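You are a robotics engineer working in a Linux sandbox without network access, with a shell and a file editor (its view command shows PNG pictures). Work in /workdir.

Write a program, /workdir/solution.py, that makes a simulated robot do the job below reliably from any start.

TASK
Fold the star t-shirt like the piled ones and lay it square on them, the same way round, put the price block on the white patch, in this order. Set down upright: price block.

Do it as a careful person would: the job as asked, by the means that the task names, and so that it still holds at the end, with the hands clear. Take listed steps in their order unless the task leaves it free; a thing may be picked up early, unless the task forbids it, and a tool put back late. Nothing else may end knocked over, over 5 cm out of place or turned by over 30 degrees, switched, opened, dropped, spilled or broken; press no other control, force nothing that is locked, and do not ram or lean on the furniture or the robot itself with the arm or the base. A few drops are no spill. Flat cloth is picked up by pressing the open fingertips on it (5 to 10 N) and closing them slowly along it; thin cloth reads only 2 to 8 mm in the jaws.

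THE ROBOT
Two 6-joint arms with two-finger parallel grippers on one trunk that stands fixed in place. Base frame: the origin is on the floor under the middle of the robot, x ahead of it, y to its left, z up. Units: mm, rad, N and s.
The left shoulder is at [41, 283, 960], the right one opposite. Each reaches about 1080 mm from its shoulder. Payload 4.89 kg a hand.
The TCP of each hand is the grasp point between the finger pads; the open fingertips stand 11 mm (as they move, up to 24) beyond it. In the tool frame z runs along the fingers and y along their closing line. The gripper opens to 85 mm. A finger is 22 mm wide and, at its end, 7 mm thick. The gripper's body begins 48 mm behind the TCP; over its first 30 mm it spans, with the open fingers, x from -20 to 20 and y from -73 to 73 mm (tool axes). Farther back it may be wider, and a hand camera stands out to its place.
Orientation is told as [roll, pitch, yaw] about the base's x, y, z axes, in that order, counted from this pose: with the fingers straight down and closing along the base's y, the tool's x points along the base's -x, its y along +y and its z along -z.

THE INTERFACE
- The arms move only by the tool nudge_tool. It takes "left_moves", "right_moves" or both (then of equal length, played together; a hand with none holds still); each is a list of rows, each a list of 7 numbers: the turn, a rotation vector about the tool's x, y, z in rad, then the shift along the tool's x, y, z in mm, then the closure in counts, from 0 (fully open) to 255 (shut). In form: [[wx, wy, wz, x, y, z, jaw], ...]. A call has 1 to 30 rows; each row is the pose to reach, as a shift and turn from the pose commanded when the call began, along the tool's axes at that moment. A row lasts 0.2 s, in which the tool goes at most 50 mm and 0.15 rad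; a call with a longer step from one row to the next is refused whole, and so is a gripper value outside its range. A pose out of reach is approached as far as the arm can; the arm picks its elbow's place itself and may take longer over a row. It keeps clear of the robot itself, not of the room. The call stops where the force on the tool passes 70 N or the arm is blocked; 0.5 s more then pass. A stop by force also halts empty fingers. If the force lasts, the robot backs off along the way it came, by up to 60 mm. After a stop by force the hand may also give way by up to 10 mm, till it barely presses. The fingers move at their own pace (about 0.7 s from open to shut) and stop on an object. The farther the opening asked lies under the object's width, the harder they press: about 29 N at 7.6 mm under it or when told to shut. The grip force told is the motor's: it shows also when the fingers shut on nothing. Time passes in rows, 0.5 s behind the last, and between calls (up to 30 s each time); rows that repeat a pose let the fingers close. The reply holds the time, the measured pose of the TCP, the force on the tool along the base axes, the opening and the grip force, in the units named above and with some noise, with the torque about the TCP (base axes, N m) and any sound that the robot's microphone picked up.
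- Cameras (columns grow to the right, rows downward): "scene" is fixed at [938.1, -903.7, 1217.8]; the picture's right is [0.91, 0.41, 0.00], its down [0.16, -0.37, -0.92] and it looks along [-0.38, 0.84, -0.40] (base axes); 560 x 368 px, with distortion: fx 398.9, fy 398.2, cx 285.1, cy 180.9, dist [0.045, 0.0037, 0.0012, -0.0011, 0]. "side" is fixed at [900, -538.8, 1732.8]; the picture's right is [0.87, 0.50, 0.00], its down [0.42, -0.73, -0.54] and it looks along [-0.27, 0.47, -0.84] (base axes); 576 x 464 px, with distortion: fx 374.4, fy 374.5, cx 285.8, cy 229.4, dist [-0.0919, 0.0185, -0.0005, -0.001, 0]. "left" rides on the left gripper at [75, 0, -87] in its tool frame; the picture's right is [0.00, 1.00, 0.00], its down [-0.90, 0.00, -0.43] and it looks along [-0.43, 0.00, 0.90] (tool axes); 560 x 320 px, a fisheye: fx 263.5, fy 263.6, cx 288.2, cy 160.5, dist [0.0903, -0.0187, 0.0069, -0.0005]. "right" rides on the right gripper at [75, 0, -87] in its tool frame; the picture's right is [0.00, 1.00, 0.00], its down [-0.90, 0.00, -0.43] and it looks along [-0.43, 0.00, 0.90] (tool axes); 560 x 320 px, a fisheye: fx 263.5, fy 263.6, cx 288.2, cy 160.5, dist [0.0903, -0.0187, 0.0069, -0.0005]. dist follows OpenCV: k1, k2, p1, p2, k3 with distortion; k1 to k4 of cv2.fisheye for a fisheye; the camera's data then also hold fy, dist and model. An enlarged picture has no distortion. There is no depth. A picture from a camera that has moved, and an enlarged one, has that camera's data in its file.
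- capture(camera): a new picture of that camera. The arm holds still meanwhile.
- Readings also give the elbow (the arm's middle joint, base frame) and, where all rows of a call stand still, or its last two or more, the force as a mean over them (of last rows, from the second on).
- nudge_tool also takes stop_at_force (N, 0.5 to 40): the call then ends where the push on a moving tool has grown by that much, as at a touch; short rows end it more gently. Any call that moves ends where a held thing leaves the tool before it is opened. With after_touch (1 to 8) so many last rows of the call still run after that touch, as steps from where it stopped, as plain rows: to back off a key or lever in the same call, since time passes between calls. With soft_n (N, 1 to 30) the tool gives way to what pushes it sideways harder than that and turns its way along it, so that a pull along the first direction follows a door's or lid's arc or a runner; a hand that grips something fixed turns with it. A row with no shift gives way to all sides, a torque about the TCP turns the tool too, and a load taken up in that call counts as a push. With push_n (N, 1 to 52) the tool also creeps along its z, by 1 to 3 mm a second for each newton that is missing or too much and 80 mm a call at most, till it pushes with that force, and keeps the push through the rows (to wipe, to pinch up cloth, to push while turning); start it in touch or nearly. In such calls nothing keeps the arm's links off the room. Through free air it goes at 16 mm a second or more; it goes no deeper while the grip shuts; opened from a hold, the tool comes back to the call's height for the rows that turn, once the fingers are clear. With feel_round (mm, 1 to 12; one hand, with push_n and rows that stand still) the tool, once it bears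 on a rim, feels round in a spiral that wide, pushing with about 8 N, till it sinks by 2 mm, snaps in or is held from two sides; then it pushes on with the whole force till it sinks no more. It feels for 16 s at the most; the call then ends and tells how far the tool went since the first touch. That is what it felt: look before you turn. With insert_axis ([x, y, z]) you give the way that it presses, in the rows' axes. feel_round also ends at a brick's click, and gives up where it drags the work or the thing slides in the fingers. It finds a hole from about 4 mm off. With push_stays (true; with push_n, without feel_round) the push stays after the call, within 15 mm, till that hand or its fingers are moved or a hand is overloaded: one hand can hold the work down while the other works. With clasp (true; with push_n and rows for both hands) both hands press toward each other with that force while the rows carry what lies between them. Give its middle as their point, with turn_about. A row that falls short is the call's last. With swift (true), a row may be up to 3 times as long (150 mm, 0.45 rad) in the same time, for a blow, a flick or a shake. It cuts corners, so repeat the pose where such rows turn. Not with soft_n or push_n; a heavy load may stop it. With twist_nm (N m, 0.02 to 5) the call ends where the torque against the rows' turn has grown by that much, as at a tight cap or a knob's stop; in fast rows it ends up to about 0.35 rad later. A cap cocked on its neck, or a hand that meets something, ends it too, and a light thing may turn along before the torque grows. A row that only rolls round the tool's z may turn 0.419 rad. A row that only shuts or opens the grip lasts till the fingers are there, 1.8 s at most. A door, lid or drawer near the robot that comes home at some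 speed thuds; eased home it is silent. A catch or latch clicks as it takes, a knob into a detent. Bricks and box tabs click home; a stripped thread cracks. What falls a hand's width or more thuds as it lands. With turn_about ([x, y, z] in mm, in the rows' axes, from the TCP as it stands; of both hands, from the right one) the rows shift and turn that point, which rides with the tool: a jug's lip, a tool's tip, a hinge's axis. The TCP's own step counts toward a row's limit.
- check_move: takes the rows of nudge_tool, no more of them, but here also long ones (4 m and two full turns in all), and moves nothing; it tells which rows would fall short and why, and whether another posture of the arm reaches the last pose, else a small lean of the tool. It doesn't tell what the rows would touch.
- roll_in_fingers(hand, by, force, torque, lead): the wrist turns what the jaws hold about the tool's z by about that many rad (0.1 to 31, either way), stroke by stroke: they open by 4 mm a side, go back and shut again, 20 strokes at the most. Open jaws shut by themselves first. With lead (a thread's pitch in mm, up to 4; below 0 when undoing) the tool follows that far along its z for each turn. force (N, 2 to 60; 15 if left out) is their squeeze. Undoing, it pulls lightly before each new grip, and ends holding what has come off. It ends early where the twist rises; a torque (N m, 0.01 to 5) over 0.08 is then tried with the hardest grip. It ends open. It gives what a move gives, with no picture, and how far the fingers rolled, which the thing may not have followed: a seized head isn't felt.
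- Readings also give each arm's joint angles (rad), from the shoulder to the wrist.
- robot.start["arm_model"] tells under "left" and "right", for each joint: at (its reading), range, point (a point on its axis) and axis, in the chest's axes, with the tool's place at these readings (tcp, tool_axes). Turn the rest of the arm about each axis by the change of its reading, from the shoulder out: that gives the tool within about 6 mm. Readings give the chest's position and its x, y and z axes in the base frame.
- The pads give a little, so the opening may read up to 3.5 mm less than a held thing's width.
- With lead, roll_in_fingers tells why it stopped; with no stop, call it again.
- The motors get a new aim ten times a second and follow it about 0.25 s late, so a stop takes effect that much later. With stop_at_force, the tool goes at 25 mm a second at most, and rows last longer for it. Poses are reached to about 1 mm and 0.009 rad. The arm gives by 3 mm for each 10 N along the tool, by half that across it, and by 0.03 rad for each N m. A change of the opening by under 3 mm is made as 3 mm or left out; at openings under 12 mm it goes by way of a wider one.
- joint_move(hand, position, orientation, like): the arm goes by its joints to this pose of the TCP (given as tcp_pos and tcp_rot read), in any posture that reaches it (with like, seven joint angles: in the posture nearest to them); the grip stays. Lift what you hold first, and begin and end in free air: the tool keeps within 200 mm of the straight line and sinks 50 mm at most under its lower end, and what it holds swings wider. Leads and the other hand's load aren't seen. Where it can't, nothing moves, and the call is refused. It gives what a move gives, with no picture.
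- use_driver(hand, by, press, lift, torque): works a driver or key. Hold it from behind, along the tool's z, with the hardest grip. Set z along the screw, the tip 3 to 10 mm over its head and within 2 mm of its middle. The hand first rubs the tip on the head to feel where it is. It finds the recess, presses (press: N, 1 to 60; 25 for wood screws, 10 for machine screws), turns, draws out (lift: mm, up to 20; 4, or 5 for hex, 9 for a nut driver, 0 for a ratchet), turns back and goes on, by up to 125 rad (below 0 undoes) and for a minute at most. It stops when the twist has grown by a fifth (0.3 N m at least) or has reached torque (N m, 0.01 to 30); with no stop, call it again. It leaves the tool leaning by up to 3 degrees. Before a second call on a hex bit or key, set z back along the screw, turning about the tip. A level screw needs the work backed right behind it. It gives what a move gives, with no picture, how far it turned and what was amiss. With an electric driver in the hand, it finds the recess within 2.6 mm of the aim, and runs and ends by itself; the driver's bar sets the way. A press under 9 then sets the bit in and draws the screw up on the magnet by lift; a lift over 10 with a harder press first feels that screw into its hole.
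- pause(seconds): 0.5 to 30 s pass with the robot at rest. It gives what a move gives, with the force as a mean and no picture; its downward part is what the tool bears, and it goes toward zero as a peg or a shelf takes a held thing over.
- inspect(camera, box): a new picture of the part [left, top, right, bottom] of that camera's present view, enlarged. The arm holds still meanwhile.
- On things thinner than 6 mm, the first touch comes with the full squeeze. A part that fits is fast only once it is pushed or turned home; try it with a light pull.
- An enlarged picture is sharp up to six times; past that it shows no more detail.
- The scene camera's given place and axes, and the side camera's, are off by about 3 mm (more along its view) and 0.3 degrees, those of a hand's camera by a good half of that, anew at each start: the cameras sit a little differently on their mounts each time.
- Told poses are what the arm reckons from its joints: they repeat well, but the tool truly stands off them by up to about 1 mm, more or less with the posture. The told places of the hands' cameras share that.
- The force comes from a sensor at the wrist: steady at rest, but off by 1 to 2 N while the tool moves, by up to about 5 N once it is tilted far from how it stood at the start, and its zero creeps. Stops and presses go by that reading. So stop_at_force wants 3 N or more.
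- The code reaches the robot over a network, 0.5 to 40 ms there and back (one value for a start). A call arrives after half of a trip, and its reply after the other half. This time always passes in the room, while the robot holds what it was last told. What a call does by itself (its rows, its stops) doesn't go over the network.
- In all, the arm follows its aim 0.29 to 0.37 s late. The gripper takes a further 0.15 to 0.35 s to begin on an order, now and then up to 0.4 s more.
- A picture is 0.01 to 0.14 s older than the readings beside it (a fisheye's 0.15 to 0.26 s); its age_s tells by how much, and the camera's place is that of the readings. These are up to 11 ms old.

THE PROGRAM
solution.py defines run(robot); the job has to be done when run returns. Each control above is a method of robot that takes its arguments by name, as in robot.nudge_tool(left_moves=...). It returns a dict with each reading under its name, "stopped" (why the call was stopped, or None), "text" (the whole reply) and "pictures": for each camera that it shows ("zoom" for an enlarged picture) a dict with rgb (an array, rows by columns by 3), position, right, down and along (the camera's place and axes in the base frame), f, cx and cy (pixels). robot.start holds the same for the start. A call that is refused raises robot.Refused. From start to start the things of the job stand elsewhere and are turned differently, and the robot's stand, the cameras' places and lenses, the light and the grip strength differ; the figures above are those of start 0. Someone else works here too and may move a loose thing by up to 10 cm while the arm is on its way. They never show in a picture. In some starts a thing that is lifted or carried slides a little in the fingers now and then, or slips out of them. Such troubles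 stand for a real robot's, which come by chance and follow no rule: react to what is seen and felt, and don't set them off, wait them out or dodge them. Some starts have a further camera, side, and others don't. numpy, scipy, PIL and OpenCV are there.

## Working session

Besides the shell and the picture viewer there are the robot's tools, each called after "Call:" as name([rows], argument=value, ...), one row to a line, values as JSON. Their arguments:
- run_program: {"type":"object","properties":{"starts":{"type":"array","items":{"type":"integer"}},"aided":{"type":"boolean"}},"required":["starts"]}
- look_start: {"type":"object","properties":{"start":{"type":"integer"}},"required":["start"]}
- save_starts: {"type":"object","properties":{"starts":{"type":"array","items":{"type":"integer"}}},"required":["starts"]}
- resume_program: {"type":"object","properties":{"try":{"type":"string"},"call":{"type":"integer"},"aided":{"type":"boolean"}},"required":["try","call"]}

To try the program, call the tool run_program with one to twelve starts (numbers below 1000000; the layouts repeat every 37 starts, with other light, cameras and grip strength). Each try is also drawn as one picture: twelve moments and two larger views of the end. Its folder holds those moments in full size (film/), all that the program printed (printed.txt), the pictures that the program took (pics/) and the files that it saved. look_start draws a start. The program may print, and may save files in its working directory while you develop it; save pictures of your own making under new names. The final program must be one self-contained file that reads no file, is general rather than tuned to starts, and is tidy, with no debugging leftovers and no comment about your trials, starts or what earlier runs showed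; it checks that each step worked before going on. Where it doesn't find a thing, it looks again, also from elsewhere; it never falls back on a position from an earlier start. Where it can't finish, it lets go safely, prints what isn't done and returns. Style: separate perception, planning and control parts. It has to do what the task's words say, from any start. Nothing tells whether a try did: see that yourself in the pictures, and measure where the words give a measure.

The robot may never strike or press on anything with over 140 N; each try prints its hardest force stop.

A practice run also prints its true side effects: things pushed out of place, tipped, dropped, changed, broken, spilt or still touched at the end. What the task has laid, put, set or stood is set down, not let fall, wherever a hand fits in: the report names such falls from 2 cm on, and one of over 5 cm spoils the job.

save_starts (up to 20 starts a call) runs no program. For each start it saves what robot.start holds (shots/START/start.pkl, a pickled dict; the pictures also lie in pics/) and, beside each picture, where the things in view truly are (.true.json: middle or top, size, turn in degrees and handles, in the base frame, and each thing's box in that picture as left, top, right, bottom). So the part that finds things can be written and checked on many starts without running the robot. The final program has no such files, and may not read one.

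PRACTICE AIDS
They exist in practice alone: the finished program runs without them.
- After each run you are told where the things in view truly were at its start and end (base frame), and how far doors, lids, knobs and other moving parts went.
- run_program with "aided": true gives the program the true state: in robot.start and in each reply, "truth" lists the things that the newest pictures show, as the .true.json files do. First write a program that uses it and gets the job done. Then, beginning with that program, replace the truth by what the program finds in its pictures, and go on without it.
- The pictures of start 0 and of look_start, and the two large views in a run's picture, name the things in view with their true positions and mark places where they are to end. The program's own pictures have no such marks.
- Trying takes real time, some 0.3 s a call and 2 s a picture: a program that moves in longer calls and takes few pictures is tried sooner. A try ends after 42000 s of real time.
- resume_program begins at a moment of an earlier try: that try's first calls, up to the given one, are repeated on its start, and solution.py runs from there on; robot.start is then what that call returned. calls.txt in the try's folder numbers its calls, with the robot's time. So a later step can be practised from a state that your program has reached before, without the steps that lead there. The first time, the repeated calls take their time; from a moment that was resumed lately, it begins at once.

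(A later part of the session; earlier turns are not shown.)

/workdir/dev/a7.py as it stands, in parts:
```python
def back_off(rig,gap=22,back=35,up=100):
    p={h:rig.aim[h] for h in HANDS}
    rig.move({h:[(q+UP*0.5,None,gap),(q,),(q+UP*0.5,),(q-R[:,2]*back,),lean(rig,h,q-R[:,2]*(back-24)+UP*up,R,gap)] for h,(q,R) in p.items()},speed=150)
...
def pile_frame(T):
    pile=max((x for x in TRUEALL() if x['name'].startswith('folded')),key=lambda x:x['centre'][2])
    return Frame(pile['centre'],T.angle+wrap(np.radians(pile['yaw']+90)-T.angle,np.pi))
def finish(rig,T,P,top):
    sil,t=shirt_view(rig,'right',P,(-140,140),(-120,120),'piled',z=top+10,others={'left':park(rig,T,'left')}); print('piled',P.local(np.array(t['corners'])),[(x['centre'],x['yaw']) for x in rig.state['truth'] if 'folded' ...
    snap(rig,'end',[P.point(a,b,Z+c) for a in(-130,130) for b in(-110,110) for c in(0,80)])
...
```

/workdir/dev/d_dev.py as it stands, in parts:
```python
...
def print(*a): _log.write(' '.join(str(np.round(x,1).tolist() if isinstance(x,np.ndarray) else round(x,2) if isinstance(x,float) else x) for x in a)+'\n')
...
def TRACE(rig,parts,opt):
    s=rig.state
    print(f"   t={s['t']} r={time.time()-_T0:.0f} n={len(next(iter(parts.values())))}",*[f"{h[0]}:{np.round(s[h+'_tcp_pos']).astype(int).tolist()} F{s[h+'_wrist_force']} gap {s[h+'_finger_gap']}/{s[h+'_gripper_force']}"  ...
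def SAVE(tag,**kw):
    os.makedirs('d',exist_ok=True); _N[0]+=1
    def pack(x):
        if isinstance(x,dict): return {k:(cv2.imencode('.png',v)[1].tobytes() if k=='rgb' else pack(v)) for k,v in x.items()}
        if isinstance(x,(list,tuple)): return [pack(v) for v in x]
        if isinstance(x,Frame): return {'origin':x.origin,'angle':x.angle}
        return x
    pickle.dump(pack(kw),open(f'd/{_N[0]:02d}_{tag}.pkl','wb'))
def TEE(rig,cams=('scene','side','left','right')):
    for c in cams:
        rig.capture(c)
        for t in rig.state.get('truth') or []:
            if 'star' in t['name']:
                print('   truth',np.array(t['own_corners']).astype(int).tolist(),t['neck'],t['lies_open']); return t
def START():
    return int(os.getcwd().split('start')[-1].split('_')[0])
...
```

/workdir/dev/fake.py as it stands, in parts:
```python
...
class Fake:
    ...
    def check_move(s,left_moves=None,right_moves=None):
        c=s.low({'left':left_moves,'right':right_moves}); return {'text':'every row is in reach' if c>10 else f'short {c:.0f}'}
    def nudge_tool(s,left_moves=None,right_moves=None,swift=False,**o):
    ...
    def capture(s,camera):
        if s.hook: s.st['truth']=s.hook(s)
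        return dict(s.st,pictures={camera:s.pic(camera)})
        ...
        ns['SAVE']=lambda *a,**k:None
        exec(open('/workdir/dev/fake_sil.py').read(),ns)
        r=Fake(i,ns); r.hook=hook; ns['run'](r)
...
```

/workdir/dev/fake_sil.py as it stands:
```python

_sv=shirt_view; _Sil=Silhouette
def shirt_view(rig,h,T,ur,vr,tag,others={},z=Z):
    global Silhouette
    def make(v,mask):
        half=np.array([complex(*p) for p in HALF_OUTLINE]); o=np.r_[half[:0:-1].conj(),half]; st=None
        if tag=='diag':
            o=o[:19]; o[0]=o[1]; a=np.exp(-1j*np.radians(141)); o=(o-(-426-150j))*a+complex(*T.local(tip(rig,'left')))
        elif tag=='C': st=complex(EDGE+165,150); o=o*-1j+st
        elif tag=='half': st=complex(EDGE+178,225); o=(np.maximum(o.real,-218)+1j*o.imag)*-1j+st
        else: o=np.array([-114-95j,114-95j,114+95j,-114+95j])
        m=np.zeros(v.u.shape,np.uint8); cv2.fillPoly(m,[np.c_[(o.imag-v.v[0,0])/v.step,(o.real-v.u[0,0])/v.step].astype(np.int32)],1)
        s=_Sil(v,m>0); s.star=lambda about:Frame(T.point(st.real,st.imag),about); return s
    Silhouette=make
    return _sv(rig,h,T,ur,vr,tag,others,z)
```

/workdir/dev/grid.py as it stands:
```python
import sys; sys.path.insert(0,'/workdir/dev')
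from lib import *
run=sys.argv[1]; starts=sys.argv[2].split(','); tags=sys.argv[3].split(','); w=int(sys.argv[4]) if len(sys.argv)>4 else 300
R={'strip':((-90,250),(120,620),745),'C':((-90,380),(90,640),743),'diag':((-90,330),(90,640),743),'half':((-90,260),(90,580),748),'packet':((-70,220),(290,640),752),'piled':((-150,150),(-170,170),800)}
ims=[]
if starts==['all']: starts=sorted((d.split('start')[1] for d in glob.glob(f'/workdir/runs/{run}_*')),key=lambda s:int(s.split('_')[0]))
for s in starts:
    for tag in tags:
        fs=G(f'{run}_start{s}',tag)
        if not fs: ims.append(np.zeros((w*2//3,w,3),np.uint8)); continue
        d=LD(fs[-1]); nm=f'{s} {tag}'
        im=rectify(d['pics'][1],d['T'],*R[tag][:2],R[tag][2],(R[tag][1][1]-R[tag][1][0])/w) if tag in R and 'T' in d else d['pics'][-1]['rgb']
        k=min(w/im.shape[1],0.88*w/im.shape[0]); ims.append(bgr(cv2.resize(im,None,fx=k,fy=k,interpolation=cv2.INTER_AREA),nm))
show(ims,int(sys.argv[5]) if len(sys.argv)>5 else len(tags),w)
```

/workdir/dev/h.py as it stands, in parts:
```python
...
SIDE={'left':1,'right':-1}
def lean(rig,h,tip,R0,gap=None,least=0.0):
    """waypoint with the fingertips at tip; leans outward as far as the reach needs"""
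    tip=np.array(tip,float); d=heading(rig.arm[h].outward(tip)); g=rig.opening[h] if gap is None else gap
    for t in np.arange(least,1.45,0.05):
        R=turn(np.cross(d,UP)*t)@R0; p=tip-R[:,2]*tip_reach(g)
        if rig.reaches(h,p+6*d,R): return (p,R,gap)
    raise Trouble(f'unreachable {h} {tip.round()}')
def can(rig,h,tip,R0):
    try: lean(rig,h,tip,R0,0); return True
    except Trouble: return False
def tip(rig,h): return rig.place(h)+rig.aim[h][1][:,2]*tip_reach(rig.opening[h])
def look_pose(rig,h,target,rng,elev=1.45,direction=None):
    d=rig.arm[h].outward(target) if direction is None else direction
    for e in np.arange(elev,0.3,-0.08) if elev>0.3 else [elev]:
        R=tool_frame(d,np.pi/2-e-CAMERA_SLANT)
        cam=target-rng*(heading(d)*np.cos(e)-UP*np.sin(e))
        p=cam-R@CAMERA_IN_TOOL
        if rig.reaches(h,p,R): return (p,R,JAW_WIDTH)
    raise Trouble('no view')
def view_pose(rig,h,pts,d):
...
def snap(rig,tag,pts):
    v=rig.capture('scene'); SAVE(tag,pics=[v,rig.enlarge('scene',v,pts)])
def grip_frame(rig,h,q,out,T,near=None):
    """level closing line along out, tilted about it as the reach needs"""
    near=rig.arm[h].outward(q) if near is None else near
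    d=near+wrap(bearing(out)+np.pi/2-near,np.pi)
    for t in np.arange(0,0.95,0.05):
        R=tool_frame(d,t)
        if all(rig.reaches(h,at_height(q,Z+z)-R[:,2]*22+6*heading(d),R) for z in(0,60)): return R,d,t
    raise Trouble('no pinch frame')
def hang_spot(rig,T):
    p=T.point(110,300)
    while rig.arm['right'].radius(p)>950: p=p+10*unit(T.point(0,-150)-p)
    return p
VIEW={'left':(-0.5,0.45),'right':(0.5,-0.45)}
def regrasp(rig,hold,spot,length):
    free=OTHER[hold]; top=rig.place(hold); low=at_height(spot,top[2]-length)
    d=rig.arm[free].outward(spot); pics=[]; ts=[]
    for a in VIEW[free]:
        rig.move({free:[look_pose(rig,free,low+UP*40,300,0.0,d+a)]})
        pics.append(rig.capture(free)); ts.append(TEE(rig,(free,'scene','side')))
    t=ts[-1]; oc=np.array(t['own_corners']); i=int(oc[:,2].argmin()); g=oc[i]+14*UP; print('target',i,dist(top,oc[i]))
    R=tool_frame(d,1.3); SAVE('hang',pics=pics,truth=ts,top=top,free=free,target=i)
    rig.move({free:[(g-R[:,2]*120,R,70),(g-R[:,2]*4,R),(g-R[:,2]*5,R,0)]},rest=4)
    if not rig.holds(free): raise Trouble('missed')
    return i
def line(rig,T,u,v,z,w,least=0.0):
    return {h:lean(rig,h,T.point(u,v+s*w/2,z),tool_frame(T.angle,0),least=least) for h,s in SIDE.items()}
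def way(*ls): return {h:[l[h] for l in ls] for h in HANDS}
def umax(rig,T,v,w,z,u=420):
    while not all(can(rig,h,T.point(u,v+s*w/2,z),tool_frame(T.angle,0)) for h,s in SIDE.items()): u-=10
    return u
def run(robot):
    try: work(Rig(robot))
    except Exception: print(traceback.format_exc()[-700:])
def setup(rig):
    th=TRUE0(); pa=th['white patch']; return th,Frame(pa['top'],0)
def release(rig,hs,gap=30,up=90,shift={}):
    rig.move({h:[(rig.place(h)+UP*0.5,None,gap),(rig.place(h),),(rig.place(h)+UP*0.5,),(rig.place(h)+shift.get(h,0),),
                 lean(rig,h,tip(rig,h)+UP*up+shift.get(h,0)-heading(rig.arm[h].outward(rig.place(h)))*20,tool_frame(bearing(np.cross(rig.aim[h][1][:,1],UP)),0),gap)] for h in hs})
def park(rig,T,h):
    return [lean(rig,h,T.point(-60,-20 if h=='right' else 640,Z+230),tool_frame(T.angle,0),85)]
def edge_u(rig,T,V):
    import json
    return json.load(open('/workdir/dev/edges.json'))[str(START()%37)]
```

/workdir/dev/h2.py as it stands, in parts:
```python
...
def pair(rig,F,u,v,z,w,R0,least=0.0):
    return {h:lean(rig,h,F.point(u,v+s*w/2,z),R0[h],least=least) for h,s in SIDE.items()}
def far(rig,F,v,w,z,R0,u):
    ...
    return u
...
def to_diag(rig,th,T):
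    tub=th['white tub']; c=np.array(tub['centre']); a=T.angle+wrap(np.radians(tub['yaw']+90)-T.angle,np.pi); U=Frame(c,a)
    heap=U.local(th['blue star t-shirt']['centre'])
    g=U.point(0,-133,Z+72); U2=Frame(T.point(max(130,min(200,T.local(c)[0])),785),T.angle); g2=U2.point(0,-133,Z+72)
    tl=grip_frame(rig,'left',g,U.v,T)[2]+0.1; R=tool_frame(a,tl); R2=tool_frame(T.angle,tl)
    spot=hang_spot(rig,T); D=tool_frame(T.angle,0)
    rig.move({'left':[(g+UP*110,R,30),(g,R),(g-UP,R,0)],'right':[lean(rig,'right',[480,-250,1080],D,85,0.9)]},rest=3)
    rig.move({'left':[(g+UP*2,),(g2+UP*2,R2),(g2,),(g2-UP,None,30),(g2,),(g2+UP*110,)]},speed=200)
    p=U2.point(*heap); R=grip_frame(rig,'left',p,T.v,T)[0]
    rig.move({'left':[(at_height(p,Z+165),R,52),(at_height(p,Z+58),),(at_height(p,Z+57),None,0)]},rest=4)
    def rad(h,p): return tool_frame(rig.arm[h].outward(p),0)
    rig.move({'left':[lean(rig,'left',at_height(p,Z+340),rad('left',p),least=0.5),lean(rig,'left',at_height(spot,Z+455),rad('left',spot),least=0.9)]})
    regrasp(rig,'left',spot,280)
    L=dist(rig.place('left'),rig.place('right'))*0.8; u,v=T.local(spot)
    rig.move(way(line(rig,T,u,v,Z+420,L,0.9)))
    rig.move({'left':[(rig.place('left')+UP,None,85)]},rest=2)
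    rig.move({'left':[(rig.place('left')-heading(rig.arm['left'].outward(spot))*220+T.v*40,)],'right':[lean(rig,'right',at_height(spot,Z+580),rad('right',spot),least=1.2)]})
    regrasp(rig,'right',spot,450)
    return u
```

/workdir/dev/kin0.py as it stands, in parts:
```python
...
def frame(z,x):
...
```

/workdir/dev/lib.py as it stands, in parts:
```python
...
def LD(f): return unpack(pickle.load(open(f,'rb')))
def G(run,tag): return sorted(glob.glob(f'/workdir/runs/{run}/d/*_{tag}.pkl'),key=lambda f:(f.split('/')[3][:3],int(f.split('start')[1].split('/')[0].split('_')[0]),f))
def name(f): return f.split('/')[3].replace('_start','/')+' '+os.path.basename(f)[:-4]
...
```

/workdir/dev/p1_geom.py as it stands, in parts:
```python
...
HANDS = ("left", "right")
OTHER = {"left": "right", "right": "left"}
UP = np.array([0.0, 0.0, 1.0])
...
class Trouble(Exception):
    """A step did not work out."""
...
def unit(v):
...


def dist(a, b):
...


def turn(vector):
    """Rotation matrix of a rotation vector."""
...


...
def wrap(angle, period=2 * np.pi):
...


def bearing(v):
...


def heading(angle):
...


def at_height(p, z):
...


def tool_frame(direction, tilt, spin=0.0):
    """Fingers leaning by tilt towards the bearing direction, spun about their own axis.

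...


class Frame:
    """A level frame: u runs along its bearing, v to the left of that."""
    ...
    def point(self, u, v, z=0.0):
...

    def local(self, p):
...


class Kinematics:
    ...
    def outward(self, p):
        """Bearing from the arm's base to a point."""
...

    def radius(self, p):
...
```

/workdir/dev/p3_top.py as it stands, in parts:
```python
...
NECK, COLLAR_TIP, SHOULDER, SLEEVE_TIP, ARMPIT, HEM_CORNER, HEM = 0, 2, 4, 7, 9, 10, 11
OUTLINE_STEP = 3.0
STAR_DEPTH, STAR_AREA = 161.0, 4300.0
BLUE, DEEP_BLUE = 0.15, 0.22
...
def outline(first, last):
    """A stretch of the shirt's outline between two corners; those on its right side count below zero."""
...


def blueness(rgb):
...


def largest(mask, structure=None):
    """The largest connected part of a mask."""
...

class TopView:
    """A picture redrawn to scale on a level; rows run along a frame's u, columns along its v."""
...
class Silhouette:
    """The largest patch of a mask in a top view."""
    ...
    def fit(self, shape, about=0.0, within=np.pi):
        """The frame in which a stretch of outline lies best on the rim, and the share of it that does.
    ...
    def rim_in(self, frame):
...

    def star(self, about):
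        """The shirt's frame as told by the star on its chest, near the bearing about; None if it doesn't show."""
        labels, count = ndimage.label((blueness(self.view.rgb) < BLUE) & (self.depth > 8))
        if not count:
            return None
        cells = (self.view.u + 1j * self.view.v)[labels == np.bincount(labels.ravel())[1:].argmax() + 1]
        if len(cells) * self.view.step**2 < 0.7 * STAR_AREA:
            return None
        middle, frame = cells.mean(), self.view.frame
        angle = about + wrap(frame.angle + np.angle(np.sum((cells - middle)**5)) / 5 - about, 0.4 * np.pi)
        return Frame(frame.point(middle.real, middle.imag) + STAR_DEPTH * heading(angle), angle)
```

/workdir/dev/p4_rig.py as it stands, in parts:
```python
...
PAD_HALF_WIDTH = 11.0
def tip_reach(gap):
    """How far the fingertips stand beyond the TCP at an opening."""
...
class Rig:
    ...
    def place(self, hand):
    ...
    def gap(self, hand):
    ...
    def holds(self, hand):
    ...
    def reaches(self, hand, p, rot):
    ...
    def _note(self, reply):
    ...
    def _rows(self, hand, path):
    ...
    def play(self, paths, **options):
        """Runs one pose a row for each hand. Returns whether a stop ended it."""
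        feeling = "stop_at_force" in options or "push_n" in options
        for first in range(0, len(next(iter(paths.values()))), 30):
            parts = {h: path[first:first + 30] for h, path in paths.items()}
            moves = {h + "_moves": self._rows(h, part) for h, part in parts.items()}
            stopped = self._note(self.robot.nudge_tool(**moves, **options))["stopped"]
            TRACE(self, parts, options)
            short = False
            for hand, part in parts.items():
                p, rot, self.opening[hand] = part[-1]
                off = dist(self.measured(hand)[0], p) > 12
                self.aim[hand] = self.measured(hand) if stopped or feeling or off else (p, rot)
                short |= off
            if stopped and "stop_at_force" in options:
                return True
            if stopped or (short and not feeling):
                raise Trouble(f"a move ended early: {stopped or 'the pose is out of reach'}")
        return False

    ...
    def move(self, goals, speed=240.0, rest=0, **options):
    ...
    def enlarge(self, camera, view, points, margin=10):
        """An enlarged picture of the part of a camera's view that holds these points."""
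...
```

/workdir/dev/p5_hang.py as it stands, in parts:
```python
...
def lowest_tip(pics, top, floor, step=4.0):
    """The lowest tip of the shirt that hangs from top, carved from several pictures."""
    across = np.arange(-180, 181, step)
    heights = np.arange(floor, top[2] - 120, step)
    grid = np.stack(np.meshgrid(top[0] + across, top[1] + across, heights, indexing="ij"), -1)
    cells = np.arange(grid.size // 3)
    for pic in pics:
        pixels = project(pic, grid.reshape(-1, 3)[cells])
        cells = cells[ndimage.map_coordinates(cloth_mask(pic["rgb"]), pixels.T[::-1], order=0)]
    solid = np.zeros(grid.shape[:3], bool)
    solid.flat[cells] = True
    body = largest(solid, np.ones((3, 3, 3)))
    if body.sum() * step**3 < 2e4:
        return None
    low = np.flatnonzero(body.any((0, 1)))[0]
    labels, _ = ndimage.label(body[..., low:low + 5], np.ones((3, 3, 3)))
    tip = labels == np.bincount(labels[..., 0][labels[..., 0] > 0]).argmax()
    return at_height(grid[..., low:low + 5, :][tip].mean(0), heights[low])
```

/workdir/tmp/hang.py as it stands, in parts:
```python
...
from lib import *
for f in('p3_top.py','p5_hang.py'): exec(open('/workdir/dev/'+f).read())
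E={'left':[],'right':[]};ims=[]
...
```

View /workdir/tmp/s.jpg

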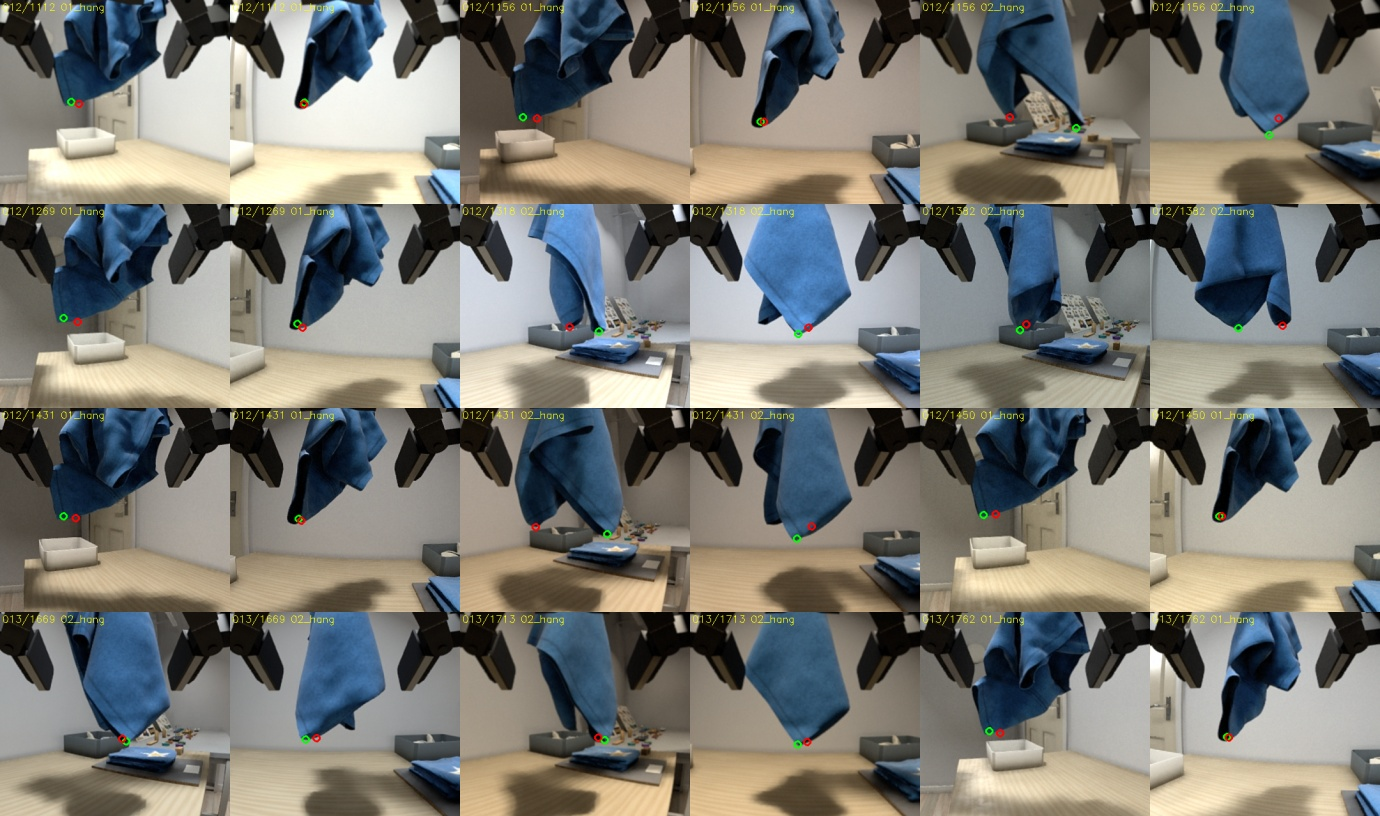

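```bash
cd /workdir/dev; python3 - <<'E'
s=open('p5_hang.py').read()
s=s.replace('''    return at_height(grid[..., low:low + 5, :][tip].mean(0), heights[low])''','''    cells = grid[..., low:low + 5, :][tip]
    return at_height(np.average(cells, 0, np.exp((heights[low] - cells[:, 2]) / 2.5)), heights[low])''')
open('p5_hang.py','w').write(s)
s=open('p3_top.py').read()
old=s[s.index('        labels, count = ndimage.label((blueness(self.view.rgb) < BLUE)'):s.index('        if len(cells) * self.view.step**2 < 0.7')]
new='''        inside = ndimage.distance_transform_edt(ndimage.binary_closing(self.mask, iterations=8)) * self.view.step > 3
        cells = (self.view.u + 1j * self.view.v)[largest((blueness(self.view.rgb) < BLUE) & inside)]
'''
s=s.replace(old,new)
open('p3_top.py','w').write(s)
E
cd /workdir; python3 tmp/hang.py '01[2-6]_*' | tail -2
cat > tmp/star.py <<'E'
import sys; sys.path.insert(0,'/workdir/dev')
from lib import *
exec(open('/workdir/dev/p3_top.py').read())
for tag,ur,vr,z in(('C',(-60,340),(130,610),745),('half',(-60,330),(150,520),748)):
  for f in G('016_*',tag):
    d=LD(f); T=d['T']; v=TopView(d['pics'][1],T,(ur[0]-25,ur[1]+25),(vr[0]-15,vr[1]+25),z)
    sil=Silhouette(v,blueness(v.rgb)>0.15); S=sil.star(T.angle-np.pi/2)
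    print(name(f),S and (S.local(np.array(d['truth']['neck'])).round(),round(np.degrees(S.angle-T.angle),1)))
E
python3 tmp/star.py
```

```text
left 50 [ 6.8580205  -5.70565757  2.5       ] [ 10.31447077  38.59044185 114.77224253 171.95762581]
right 48 [ 3.28774156  2.81812544 -4.        ] [ 7.27059108 11.83498594 15.40627827 19.90631976]
016/2444 04_C (array([-18.,   5.]), np.float64(-86.5))
016/2488 04_C (array([-13.,   7.]), np.float64(-88.8))
016/2533 04_C (array([-17.,   4.]), np.float64(-90.3))
016/2557 04_C (array([-22.,   6.]), np.float64(-90.9))
016/2601 04_C (array([-16.,  -1.]), np.float64(-83.7))
016/2669 04_C (array([-15.,   1.]), np.float64(-89.6))
016/2714 04_C (array([-23.,  -0.]), np.float64(-89.1))
016/2763 04_C (array([-14.,  -0.]), np.float64(-87.7))
016/2828 04_C (array([-21.,   6.]), np.float64(-86.3))
016/2875 04_C (array([-26.,  13.]), np.float64(-86.6))
016/2444 06_half (array([-12.,   7.]), np.float64(-92.4))
016/2488 06_half (array([-13.,   4.]), np.float64(-92.7))
016/2533 06_half (array([-12.,   5.]), np.float64(-91.4))
016/2557 06_half (array([-16.,   4.]), np.float64(-93.6))
016/2601 06_half (array([-11.,   2.]), np.float64(-91.2))
016/2669 06_half None
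016/2714 06_half (array([-16.,  -4.]), np.float64(-94.1))
016/2763 06_half (array([-9.,  4.]), np.float64(-93.2))
016/2828 06_half (array([-6.,  6.]), np.float64(-88.4))
016/2875 06_half (array([-12.,  11.]), np.float64(-91.6))
```

```bash
cd /workdir; python3 dev/grid.py 016 2669,2875,2828 C,half 330 6
```

```text
(no output)
```

View /workdir/tmp/s.jpg

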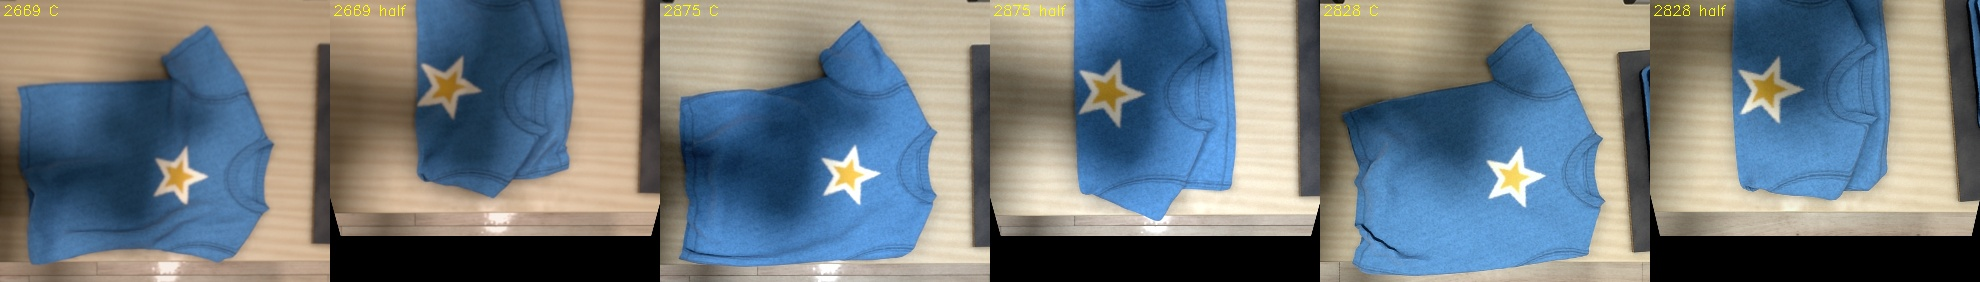

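```bash
cd /workdir/dev; python3 - <<'E'
s=open('p3_top.py').read()
s=s[:s.index('\n    def star(self')]
s+='''

def find_star(view, about):
    """The shirt's frame as told by the star on its chest, near the bearing about; None if no star shows."""
    tint, cells = blueness(view.rgb), view.u + 1j * view.v
    printed = np.clip((DEEP_BLUE - tint) / 0.14, 0, 1)
    around = ndimage.uniform_filter(1 - printed, int(130 / view.step))
    core = ndimage.gaussian_filter(tint, 6 / view.step) * (around > 0.45)
    if core.min() > -0.25:
        return None
    middle = cells.flat[core.argmin()]
    for _ in range(8):
        weight = printed * (np.abs(cells - middle) < STAR_RADIUS - 9)
        middle = np.average(cells, weights=weight)
    points = np.sum(weight * (cells - middle)**5) / np.sum(weight * np.abs(cells - middle)**5)
    if abs(points) < 0.45:
        return None
    angle = about + wrap(view.frame.angle + np.angle(points) / 5 - about, 0.4 * np.pi)
    return Frame(view.frame.point(middle.real, middle.imag) + STAR_DEPTH * heading(angle), angle)
'''
s=s.replace('STAR_DEPTH, STAR_AREA = 161.0, 4300.0','STAR_DEPTH, STAR_RADIUS = 161.0, 57.0')
open('p3_top.py','w').write(s)
E
cd /workdir; cat > tmp/star.py <<'E'
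import sys; sys.path.insert(0,'/workdir/dev')
from lib import *
exec(open('/workdir/dev/p3_top.py').read().replace("    if abs(points)","    print(round(core.min(),2),round(abs(points),2),end=' ')\n    if abs(points)"))
for tag,ur,vr,z in(('C',(-60,340),(130,610),745),('half',(-60,330),(150,520),748),('piled',(-140,140),(-120,120),803)):
  for f in G('016_*',tag):
    d=LD(f); T=d['T']; v=TopView(d['pics'][1],T,(ur[0]-25,ur[1]+25),(vr[0]-15,vr[1]+25),z)
    S=find_star(v,T.angle-np.pi/2*(tag!='piled'))
    print(name(f),S and (S.local(np.array(d['truth']['neck'])).round(),round(float(np.degrees(S.angle-T.angle)),1)))
E
python3 tmp/star.py
```

```text
-0.42 0.75 016/2444 04_C (array([-18.,   5.]), -86.6)
-0.49 0.74 016/2488 04_C (array([-13.,   7.]), -88.7)
-0.48 0.72 016/2533 04_C (array([-17.,   4.]), -90.3)
-0.45 0.76 016/2557 04_C (array([-22.,   6.]), -90.9)
-0.27 0.71 016/2601 04_C (array([-16.,  -1.]), -83.7)
-0.51 0.73 016/2669 04_C (array([-15.,   2.]), -89.9)
-0.52 0.76 016/2714 04_C (array([-23.,  -0.]), -89.1)
016/2763 04_C None
-0.38 0.75 016/2828 04_C (array([-21.,   6.]), -86.4)
-0.44 0.78 016/2875 04_C (array([-26.,  13.]), -86.6)
-0.57 0.75 016/2444 06_half (array([-12.,   8.]), -92.5)
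-0.59 0.74 016/2488 06_half (array([-13.,   4.]), -92.7)
-0.47 0.72 016/2533 06_half (array([-12.,   5.]), -91.4)
-0.54 0.76 016/2557 06_half (array([-16.,   4.]), -93.5)
-0.3 0.7 016/2601 06_half (array([-11.,   3.]), -91.3)
-0.59 0.35 016/2669 06_half None
-0.6 0.75 016/2714 06_half (array([-16.,  -3.]), -94.1)
-0.6 0.74 016/2763 06_half (array([-9.,  4.]), -93.2)
-0.55 0.76 016/2828 06_half (array([-6.,  6.]), -88.4)
-0.57 0.75 016/2875 06_half (array([-12.,  11.]), -91.7)
-0.43 0.72 016/2444 11_piled (array([-20.,  -0.]), -1.0)
-0.51 0.73 016/2488 11_piled (array([-15.,  -2.]), -0.2)
-0.53 0.74 016/2533 11_piled (array([-15.,  -1.]), -2.3)
-0.41 0.76 016/2557 11_piled (array([-20.,   3.]), -2.5)
-0.34 0.7 016/2601 11_piled (array([-15.,   0.]), -3.9)
-0.48 0.71 016/2714 11_piled (array([-17.,  -3.]), -6.0)
-0.4 0.75 016/2763 11_piled (array([-16.,   0.]), -1.8)
-0.44 0.75 016/2828 11_piled (array([-7.,  1.]), -1.8)
-0.37 0.73 016/2875 11_piled (array([-19.,   5.]), 2.0)
```

```bash
cd /workdir/dev; python3 - <<'E'
s=open('p3_top.py').read()
s=s[:s.index('\n\ndef find_star')]
s+='''

def find_star(view, about):
    """The shirt's frame as told by the star on its chest, near the bearing about; None if no star shows."""
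    tint, cells = blueness(view.rgb), view.u + 1j * view.v
    printed = np.clip((DEEP_BLUE - tint) / 0.14, 0, 1)
    on_cloth = ndimage.uniform_filter(printed, int(130 / view.step)) < 0.55
    core = np.where(on_cloth, ndimage.gaussian_filter(tint, 6 / view.step), 1)
    yellow = np.clip(core.min() + 0.2 - tint, 0, None) * (np.abs(cells - cells.flat[core.argmin()]) < 25)
    if core.min() > 0 or not yellow.any():
        return None
    middle = np.average(cells, weights=yellow)
    weight = printed * (np.abs(cells - middle) < STAR_RADIUS - 9)
    points = np.sum(weight * (cells - middle)**5) / np.sum(weight * np.abs(cells - middle)**5)
    if abs(points) < 0.45:
        return None
    angle = about + wrap(view.frame.angle + np.angle(points) / 5 - about, 0.4 * np.pi)
    return Frame(view.frame.point(middle.real, middle.imag) + STAR_DEPTH * heading(angle), angle)
'''
open('p3_top.py','w').write(s)
E
cd /workdir; python3 tmp/star.py
```

```text
-0.42 0.75 016/2444 04_C (array([-17.,   4.]), -86.5)
-0.49 0.74 016/2488 04_C (array([-13.,   7.]), -88.7)
-0.48 0.72 016/2533 04_C (array([-16.,   5.]), -90.3)
-0.45 0.76 016/2557 04_C (array([-21.,   6.]), -90.9)
-0.27 0.71 016/2601 04_C (array([-16.,  -1.]), -83.7)
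-0.51 0.73 016/2669 04_C (array([-14.,   2.]), -89.8)
-0.52 0.75 016/2714 04_C (array([-22.,  -0.]), -89.1)
-0.23 0.74 016/2763 04_C (array([-14.,  -1.]), -87.7)
-0.38 0.75 016/2828 04_C (array([-21.,   5.]), -86.4)
-0.44 0.77 016/2875 04_C (array([-26.,  13.]), -86.6)
-0.57 0.75 016/2444 06_half (array([-13.,   8.]), -92.4)
-0.59 0.74 016/2488 06_half (array([-14.,   3.]), -92.7)
-0.47 0.72 016/2533 06_half (array([-12.,   4.]), -91.4)
-0.54 0.76 016/2557 06_half (array([-17.,   4.]), -93.5)
-0.3 0.7 016/2601 06_half (array([-11.,   2.]), -91.3)
-0.59 0.54 016/2669 06_half (array([-16.,   8.]), -97.0)
-0.6 0.74 016/2714 06_half (array([-15.,  -2.]), -94.2)
-0.6 0.74 016/2763 06_half (array([-10.,   3.]), -93.1)
-0.55 0.74 016/2828 06_half (array([-7.,  5.]), -88.5)
-0.57 0.75 016/2875 06_half (array([-13.,  11.]), -91.7)
-0.43 0.74 016/2444 11_piled (array([-20.,   1.]), -0.9)
-0.51 0.73 016/2488 11_piled (array([-15.,  -2.]), -0.2)
-0.53 0.74 016/2533 11_piled (array([-15.,  -1.]), -2.2)
-0.41 0.76 016/2557 11_piled (array([-19.,   2.]), -2.5)
-0.34 0.69 016/2601 11_piled (array([-18.,   2.]), -3.7)
-0.48 0.7 016/2714 11_piled (array([-17.,  -4.]), -6.1)
-0.4 0.73 016/2763 11_piled (array([-15.,  -1.]), -1.8)
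-0.44 0.76 016/2828 11_piled (array([-8.,  2.]), -1.7)
-0.37 0.74 016/2875 11_piled (array([-20.,   5.]), 2.1)
```

```bash
cd /workdir/dev; python3 - <<'E'
s=open('a7.py').read()
keep=lambda a,b: s[s.index('def '+a):s.index('def '+b)]
out=keep('back_off','regrasp')+keep('shirt_view','duo')+'''
def hang_spot(rig,T):
    p=T.point(110,300)
    while p[0]<720: p=p+10*T.u
    while rig.arm['right'].radius(p)>950: p=p+10*unit(T.point(0,-150)-p)
    return p
def clear(rig,w):
    txt=rig.robot.check_move(**{h+'_moves':rig._rows(h,[(p,R,rig.opening[h]) for p,R,*_ in x]) for h,x in w.items()})['text']
    if 'short' in txt: print('  check',txt[:200])
    return 'short' not in txt
HANG=[0]
def regrasp(rig,hold,spot,length):
    free=OTHER[hold]; top=tip(rig,hold); low=at_height(spot,top[2]-length)
    d=rig.arm[free].outward(spot); s=SIDE[free]
    for attempt in range(3):
        pics=[]; ts=[]
        for a in (-0.55*s,0.45*s,0):
            rig.move({free:[look_pose(rig,free,low,300,0.0,d+a)]},rest=2)
            pics.append(rig.capture(free)); ts.append(TEE(rig,(free,'scene','side')))
            if len(pics)>1: low=at_height(spot,lowest_tip(pics,top,Z+25)[2])
        g=lowest_tip(pics,top,Z+25); oc=np.array(ts[-1]['own_corners']); i=int(np.linalg.norm(oc-g,axis=1).argmin())
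        print('TARGET',i,int(oc[:,2].argmin()),g-oc[i],dist(top,g)); HANG[0]=dist(top,g); g=g+15*UP
        R=tool_frame(d,1.3); SAVE('hang',pics=pics,truth=ts,top=top,free=free,target=i)
        rig.move({free:[(g-R[:,2]*110-UP*45,R,80),(g+R[:,2]*2-UP*28,R),(g+R[:,2]*2,R),(g-R[:,2]*3,R,0)]},rest=4)
        if rig.holds(free): return i
        rig.move({free:[(g-R[:,2]*6,R,70),(g-R[:,2]*120,)]})
    raise Trouble('missed')
def duo(rig,steps,spreads=((0,0),(0.3,0.2),(0.55,0.35),(0.8,0.5))):
    for sp in spreads:
        try: w={h:[lean(rig,h,s[h][0],turn([-sp[0] if h=='left' else sp[1],0,0])@s[h][1]) for s in steps] for h in HANDS}
        except Trouble as e: print('duo',sp,e); continue
        if clear(rig,w): print('duo',sp,[round(float(np.arccos(-w[h][-1][1][2,2])),2) for h in HANDS]); return w
    raise Trouble('no clear way')
def least_tilt(rig,h,q,d,start=0.0):
    s=1 if np.cos(rig.arm[h].outward(q)-d)>0 else -1
    for t in start+s*np.arange(0,1.0,0.05):
        R=tool_frame(d,t)
        if all(rig.reaches(h,q+UP*z-R[:,2]*22+6*heading(rig.arm[h].outward(q)),R) for z in(0,60)): return t
    return None
def pinch(rig,spots,push=7):
    """spots: hand -> (middle, d, span, drop, apart, tilt); the finger to the right of d runs lower by drop"""
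    def pose(h,gap,lift=0):
        q,d,g,drop,*_=spots[h]
        R=turn(heading(d)*drop/(max(gap,14)+7))@tool_frame(d,tilt[h])
        return q+UP*lift-R[:,2]*tip_reach(gap)+UP*PAD_HALF_WIDTH*abs(R[2,0])*0.8,R,gap
    for more in (0,0.25,0.5):
        tilt={h:least_tilt(rig,h,s[0],s[1],s[5]+more*s[4]) for h,s in spots.items()}
        if None in tilt.values(): raise Trouble('no pinch frame')
        if clear(rig,{h:[pose(h,s[2],70),pose(h,s[2],0)] for h,s in spots.items()}): break
    print('pinch tilt',tilt)
    rig.move({h:[pose(h,s[2],70)] for h,s in spots.items()})
    rig.move({h:[pose(h,s[2],13),pose(h,s[2],0)] for h,s in spots.items()})
    fr=[1,1,0.8,0.6,0.42,0,0,0,0]
    rig.play({h:[(rig.place(h)+pose(h,s[2]*f)[0]-pose(h,s[2])[0],*pose(h,s[2]*f)[1:]) for f in fr] for h,s in spots.items()},push_n=push)
    return tilt
def plan_half(rig,T,S,E,pts):
    q=S.point(-66,-145,Z+2); print('shoulder',T.local(q),E)
    d=T.angle+wrap(S.angle+np.pi-T.angle)
    tl=pinch(rig,{'right':(q,d,30,0,1,0)})['right']
    W=dist(tip(rig,'left'),tip(rig,'right'))-4; print('W',W); V=395
    D={'left':tool_frame(T.angle,0),'right':tool_frame(T.angle+np.pi/2,0)}
    um=far(rig,T,V,380,Z+380,D,E+380); print('um',um)
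    F=Frame((tip(rig,'left')+tip(rig,'right'))/2,bearing(tip(rig,'left')-tip(rig,'right'))-np.pi/2)
    rig.move(way(pair(rig,F,0,0,Z+150,W,{'left':D['left'],'right':tool_frame(d,tl)},0.2),pair(rig,T,um-60,V,Z+400,W,D,0.5),pair(rig,T,um,V,Z+400,368,D,0.6)),rest=3); W=368
    rig.move(way(pair(rig,T,um,V,Z+370,W,D,0.6),pair(rig,T,E+100,V,Z+70,W,D,0.4),pair(rig,T,E+20,V,Z+22,W,D,0.2)),speed=200)
    release(rig,HANDS,45)
    sil,t=shirt_view(rig,'left',T,(-60,340),(130,610),'C',others={'right':park(rig,T,'right')})
    S=find_star(sil.view,T.angle-np.pi/2)
    print('star',T.local(S.origin),np.degrees(S.angle-T.angle),S.local(np.array(t['own_corners']+[t['neck']])))
    r=sil.rim_in(S); hem=r[(abs(r[:,1])<95)&(r[:,0]<-300),0].mean(); mid=-219
    b=r[abs(r[:,0]-mid)<10,1]; lo,hi=max(b.min(),-160),min(b.max(),162); print('hem',hem,'mid edges',lo,hi)
    lo+=16
    while T.local(S.point(mid,lo))[0]<E+16: lo+=3
    qs={'left':S.point(mid,hi-18,Z+3),'right':S.point(mid-3,lo,Z+3)}; d=S.angle+np.pi/2; off=(hi-18+lo)/2
    tilt=pinch(rig,{h:(qs[h],d,32,0,h=='right',0) for h in HANDS})
    W=dist(*qs.values())+6; m=(qs['left']+qs['right'])/2
    def held(F,a,z,s=1): return {h:(F.point(a,k*W/2,Z+z),tool_frame(F.angle+np.pi/2,tilt[h]*(1-s))) for h,k in SIDE.items()}
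    F=Frame(m,S.angle); G=Frame(T.point(E+178+off,440),T.angle-np.pi/2)
    rig.move(way({h:lean(rig,h,*x) for h,x in held(F,0,60,0).items()}),speed=200)
    w=duo(rig,[held(F,60,250,0.5),held(G,260,255),held(G,245,215),held(G,85,60),held(G,0,20)])
    rig.move({h:x[:2] for h,x in w.items()},speed=200,rest=4)
    rig.move({h:x[2:] for h,x in w.items()},speed=170)
    back_off(rig); B=-95
    for attempt in range(2):
        sil,t=shirt_view(rig,'left',T,(-60,330),(150,520),'half',others={'right':park(rig,T,'right')},z=Z+3)
        S=find_star(sil.view,T.angle-np.pi/2); r=sil.rim_in(S)
        e=r[(r[:,0]<-185)&(abs(r[:,1])<110)]; sl,ic=np.polyfit(e[:,1],e[:,0],1); fold=ic+sl*B
        end=r[(r[:,0]>-100)&(abs(r[:,1]+112)<11),0].max()
        print('half',np.degrees(S.angle-T.angle),'fold',ic,sl,'end',end,'truth',S.local(np.array(t['own_corners']+[t['neck']])))
        A={'left':fold+20,'right':VAR['a']}; qs={h:S.point(A[h],B,Z+5) for h in HANDS}; dd={'left':0,'right':VAR['obl']}
        rig.move({'left':[lean(rig,'left',at_height(qs['left']+T.v*60,Z+170),tool_frame(S.angle,0.3),34)]})
        tilt=pinch(rig,{'left':(qs['left'],S.angle,34,0,1,0.3),'right':(qs['right'],S.angle+dd['right'],VAR['span'],2.5+attempt,-1,0)})
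        at={h:rig.aim[h] for h in HANDS}
        try: rig.move({'right':[(at['right'][0]+UP*25-S.u*8,),(at['right'][0]+UP*70-S.u*30,)],'left':[(at['left'][0]+UP*15,),(at['left'][0]+UP*30,)]},speed=120,rest=2)
        except Trouble as e: print(e)
        pic=rig.capture('right'); print('PINCH gaps',rig.gap('left'),rig.gap('right'),S.local(np.array(TEE(rig)['own_corners']))); SAVE('peel',pics=[pic],S=S)
        if rig.gap('right')>3.6 and rig.holds('left') or attempt: break
        rig.move({h:[(at[h][0]+UP*20,),(at[h][0]+UP*4,)] for h in HANDS},speed=120); back_off(rig,40)
    P=pile_frame(T); top=788; W=dist(*qs.values())+5; un=ic/2+(A['left']-ic)-3
    te=least_tilt(rig,'left',P.point(un,-78,top),P.angle,0.3); te=0.7 if te is None else min(te,0.7); print('te',te)
    def at(F,u,v,z,s=1): return {h:(F.point(u+W*(h=='right'),v,z),tool_frame(F.angle+dd[h]*(1-s*VAR['untwist']),tilt[h]*(1-s)+s*te*(h=='left'))) for h in HANDS}
    H=top+365; F0=Frame(qs['left'],S.angle); rows=[at(F0,0,0,Z+90,0),at(F0,0,70,Z+220,0),at(F0,0,110,H-30,0)]
    rig.move(duo(rig,rows),speed=200); rows=[]; m0=F0.point(W/2,110); m1=P.point(un+W/2,-65)
    for s in np.arange(1,7)/6: rows.append(at(Frame(m0+s*(m1-m0),S.angle+s*wrap(P.angle-S.angle)),-W/2,0,H,s))
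    w=duo(rig,rows+[at(P,un,v,top+z) for v,z in((-65,335),(104,168),*VAR['stroke'],(-78,24))],((0,0.3),(0.2,0.3),(0.4,0.45),(0.6,0.6)))
    rig.move({k:x[:6] for k,x in w.items()},speed=200,rest=6); TEE(rig,('scene',))
    pts=[P.point(a,b,Z+c) for a in(-130,130) for b in(-130,130) for c in(0,430)]; snap(rig,'over',pts)
    pts=[P.point(a,b,Z+c) for a in(-130,130) for b in(-130,130) for c in(0,260)]
    rig.move({k:x[6:8] for k,x in w.items()},speed=150,rest=1); snap(rig,'rev',pts)
    rig.move({k:x[8:] for k,x in w.items()},speed=150); snap(rig,'laid',pts)
    back_off(rig,26)
    finish(rig,T,P,top)
def survey(rig,T,th):
    rig.move({'right':[([510,-200,1310],tool_frame(0,0.2),85)],'left':[([510,400,1310],tool_frame(0,0.2),85)]},rest=2)
    pics=[rig.capture('right'),rig.capture('left')]; SAVE('survey',pics=pics,truth=rig.state['truth'])
    U=Frame(th['white tub']['centre'],T.angle)
    pts={'right':[T.point(a,b,Z+30) for a in(-70,310) for b in(-280,140)],'left':[U.point(a,b,Z+40) for a in(-190,190) for b in(-190,190)]}
    rig.move({h:[view_pose(rig,h,pts[h],T.angle)] for h in HANDS},rest=2)
    for h in HANDS:
        pic=rig.capture(h); t=rig.state['truth']; SAVE('near_'+h,pics=[pic,rig.enlarge(h,pic,pts[h])],truth=t)
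def tidy(rig,T,th):
    tub=th['white tub']; c=np.array(tub['centre']); a=T.angle+wrap(np.radians(tub['yaw']+90)-T.angle,np.pi); U=Frame(c,a)
    g=U.point(0,-133,Z+72); U2=Frame(T.point(max(130,min(200,T.local(c)[0])),785),T.angle); g2=U2.point(0,-133,Z+72)
    tl=grip_frame(rig,'left',g,U.v,T)[2]+0.1; R=tool_frame(a,tl); R2=tool_frame(T.angle,tl)
    b=th['price block']; c=np.array(b['centre'])
    pts={'right':[c+[a,b,0] for a in(-90,90) for b in(-90,90)],'left':[U2.point(a,b,Z+40) for a in(-190,190) for b in(-190,190)]}
    rig.move({h:[view_pose(rig,h,pts[h],T.angle)] for h in HANDS},rest=2)
    for h in HANDS:
        pic=rig.capture(h); t=rig.state['truth']; SAVE('again_'+h,pics=[pic,rig.enlarge(h,pic,pts[h])],truth=t)
    rig.move({'left':[(g2+UP*110,R2,30),(g2,),(g2-UP,None,0)]},rest=3)
    rig.move({'left':[(g2+UP*2,),(g+UP*2,R),(g,),(g-UP,None,30),(g,),(g+UP*110,)]},speed=200)
    d=T.angle+np.pi/2+wrap(np.radians(b['yaw'])-T.angle-np.pi/2,np.pi); R=tool_frame(d,0); g=at_height(c,Z+27)
    rig.move({'right':[(g+UP*90,R,50),(g,),(g,None,0)]},rest=4)
    R2=tool_frame(T.angle+np.pi/2,0); z=Z+27+17
    rig.move({'right':[(g+UP*17,),(T.point(0,T.local(c)[1],z),R2),(T.point(0,0,z),)]},speed=150,rest=1); SAVE('carry',pics=[rig.capture('right')])
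    rig.move({'right':[(T.point(0,0,z-20),)]},speed=25,stop_at_force=4)
    p=rig.place('right'); rig.move({'right':[(p,None,50),(p+UP*0.5,),(p,),(p+UP*90,)]})
    pts=[T.point(a,b,Z+20) for a in(-70,70) for b in(-70,70)]
    rig.move({'right':[view_pose(rig,'right',pts,T.angle)]},rest=2); pic=rig.capture('right'); SAVE('placed',pics=[pic,rig.enlarge('right',pic,pts)],truth=rig.state['truth'])
def work(rig):
    th,T=setup(rig); global VAR,EDGE
    k=START()//37
    VAR=dict(obl=(0.48,0.48,0.75)[k%3],a=(-26,-26,-28)[k%3],span=(41,41,46)[k%3],untwist=(0,0.7,0.7)[k%3],stroke=(((60,110),(-20,55)),((76,150),(-50,40)))[k//3%2]); print(VAR)
    E=EDGE=edge_u(rig,T,320)
    survey(rig,T,th)
    u=to_diag(rig,th,T); W=440
    pts=[T.point(a,b,Z+c) for a in(-60,300) for b in(130,660) for c in(0,380)]
    for ue,phi in sorted(((a,b) for a in range(E+310,150,-10) for b in np.arange(0,0.4,0.05)),key=lambda x:-x[0]+100*x[1]):
        F=Frame(T.point(ue,375),T.angle-phi); D={h:tool_frame(F.angle,0) for h in HANDS}
        if all(rig.arm[h].radius(F.point(0,s*W/2))<1065 and can(rig,h,F.point(0,s*W/2,Z+25),D[h]) for h,s in SIDE.items()): break
    for attempt in range(3):
        W=min(450,HANG[0]+20)
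        rig.move(way(line(rig,T,u,355,Z+390,W-50,0.8),pair(rig,F,-335,0,Z+355,W-30,D,0.4)),rest=1)
        rig.move(way(pair(rig,F,-325,0,Z+290,W,D,0.3),pair(rig,F,-85,0,Z+70,W,D,0.2),pair(rig,F,0,0,Z+25,W,D,0.2)),speed=200)
        release(rig,['right'],45)
        sil,t=shirt_view(rig,'right',T,(-70,270),(140,580),'diag')
        S,q=sil.fit(outline(-ARMPIT,SHOULDER)); print('fit',q,sil.fit(outline(-SHOULDER,ARMPIT))[1],T.local(S.origin),np.degrees(S.angle-T.angle),S.local(np.array(t['own_corners']+[t['neck']])))
        if q>0.8: break
        spot=hang_spot(rig,T); rad=tool_frame(rig.arm['left'].outward(spot),0)
        rig.move({'right':park(rig,T,'right')})
        rig.move({'left':[lean(rig,'left',tip(rig,'left')+UP*250-T.u*40,rad,least=0.6),lean(rig,'left',at_height(spot,Z+580),rad,least=1.2)]})
        regrasp(rig,'left',spot,440)
    plan_half(rig,T,S,E,pts)
    tidy(rig,T,th)
'''
open('a8.py','w').write(out)
s=open('fake_sil.py').read()
s=s.replace("s=_Sil(v,m>0); s.star=lambda about:Frame(T.point(st.real,st.imag),about); return s","s=_Sil(v,m>0); globals()['find_star']=lambda v,about:Frame(T.point(st.real,st.imag),about); return s")
s+='''
def lowest_tip(pics,top,floor): return top-[0,-20,440 if top[2]>1250 else 272]
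'''
open('fake_sil.py','w').write(s)
s=open('p4_rig.py').read()
s=s.replace('''            stopped = self._note(self.robot.nudge_tool(**moves, **options))["stopped"]''','''            stopped = self._note(self.robot.nudge_tool(**moves, **options))["stopped"]''')
open('p4_rig.py','w').write(s)
s=open('d_dev.py').read()
s=s.replace("(s['stopped'] or '')[:120])","(s['stopped'] or '')[:120],s['text'][max(0,s['text'].find('short')-150):][:400] if 'short' in s.get('text','') else '')")
open('d_dev.py','w').write(s)
E
sed -i "s/regrasp(rig,'right',spot,450)/regrasp(rig,'right',spot,440)/" h2.py
./build.sh p1_geom.py p2_cam.py p3_top.py p5_hang.py p4_rig.py d_dev.py h.py h2.py a8.py; cd ..; python3 - <<'E'
L=[2,9,17,4,11,23,5,13,25,7,16,26]
print([l+37*(78+i) for i,l in enumerate(L)])
E
python3 dev/fake.py $(python3 -c "print(*[l+37*(78+i) for i,l in enumerate([2,9,17,4,11,23,5,13,25,7,16,26])])")
```

```text
built
[2888, 2932, 2977, 3001, 3045, 3094, 3113, 3158, 3207, 3226, 3272, 3319]
2888 t 153.5 bad 1 [(80.6, 'near', 0)] 
2932 t 116.2 bad 0 []         ~~~~^^^^^^^^^^^^
  File "solution.py", line 780, in work
    plan_half(rig,T,S,E,pts)
    ~~~~~~~~~^^^^^^^^^^^^^^^
  File "solution.py", line 722, in plan_half
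    w=duo(rig,rows+[at(P,un,v,top+z) for v,z in((-65,335),(104,168),*VAR['stroke'],(-78,24))],((0,0.3),(0.2,0.3),(0.4,0.45),(0.6,0.6)))
  File "solution.py", line 650, in duo
    raise Trouble('no clear way')
Trouble: no clear way


2977 t 154.7 bad 1 [(81.4, 'near', 7)] 
3001 t 152.9 bad 0 [] 
3045 t 153.9 bad 0 [] 
3094 t 153.7 bad 0 [] 
3113 t 152.7 bad 1 [(125.7, 'near', -9)] 
3158 t 152.5 bad 0 [] 
3207 t 153.1 bad 0 [] 
3226 t 152.5 bad 1 [(80.4, 'near', -13)] 
3272 t 153.9 bad 0 [] 
3319 t 152.7 bad 1 [(125.1, 'near', 15)] 
```

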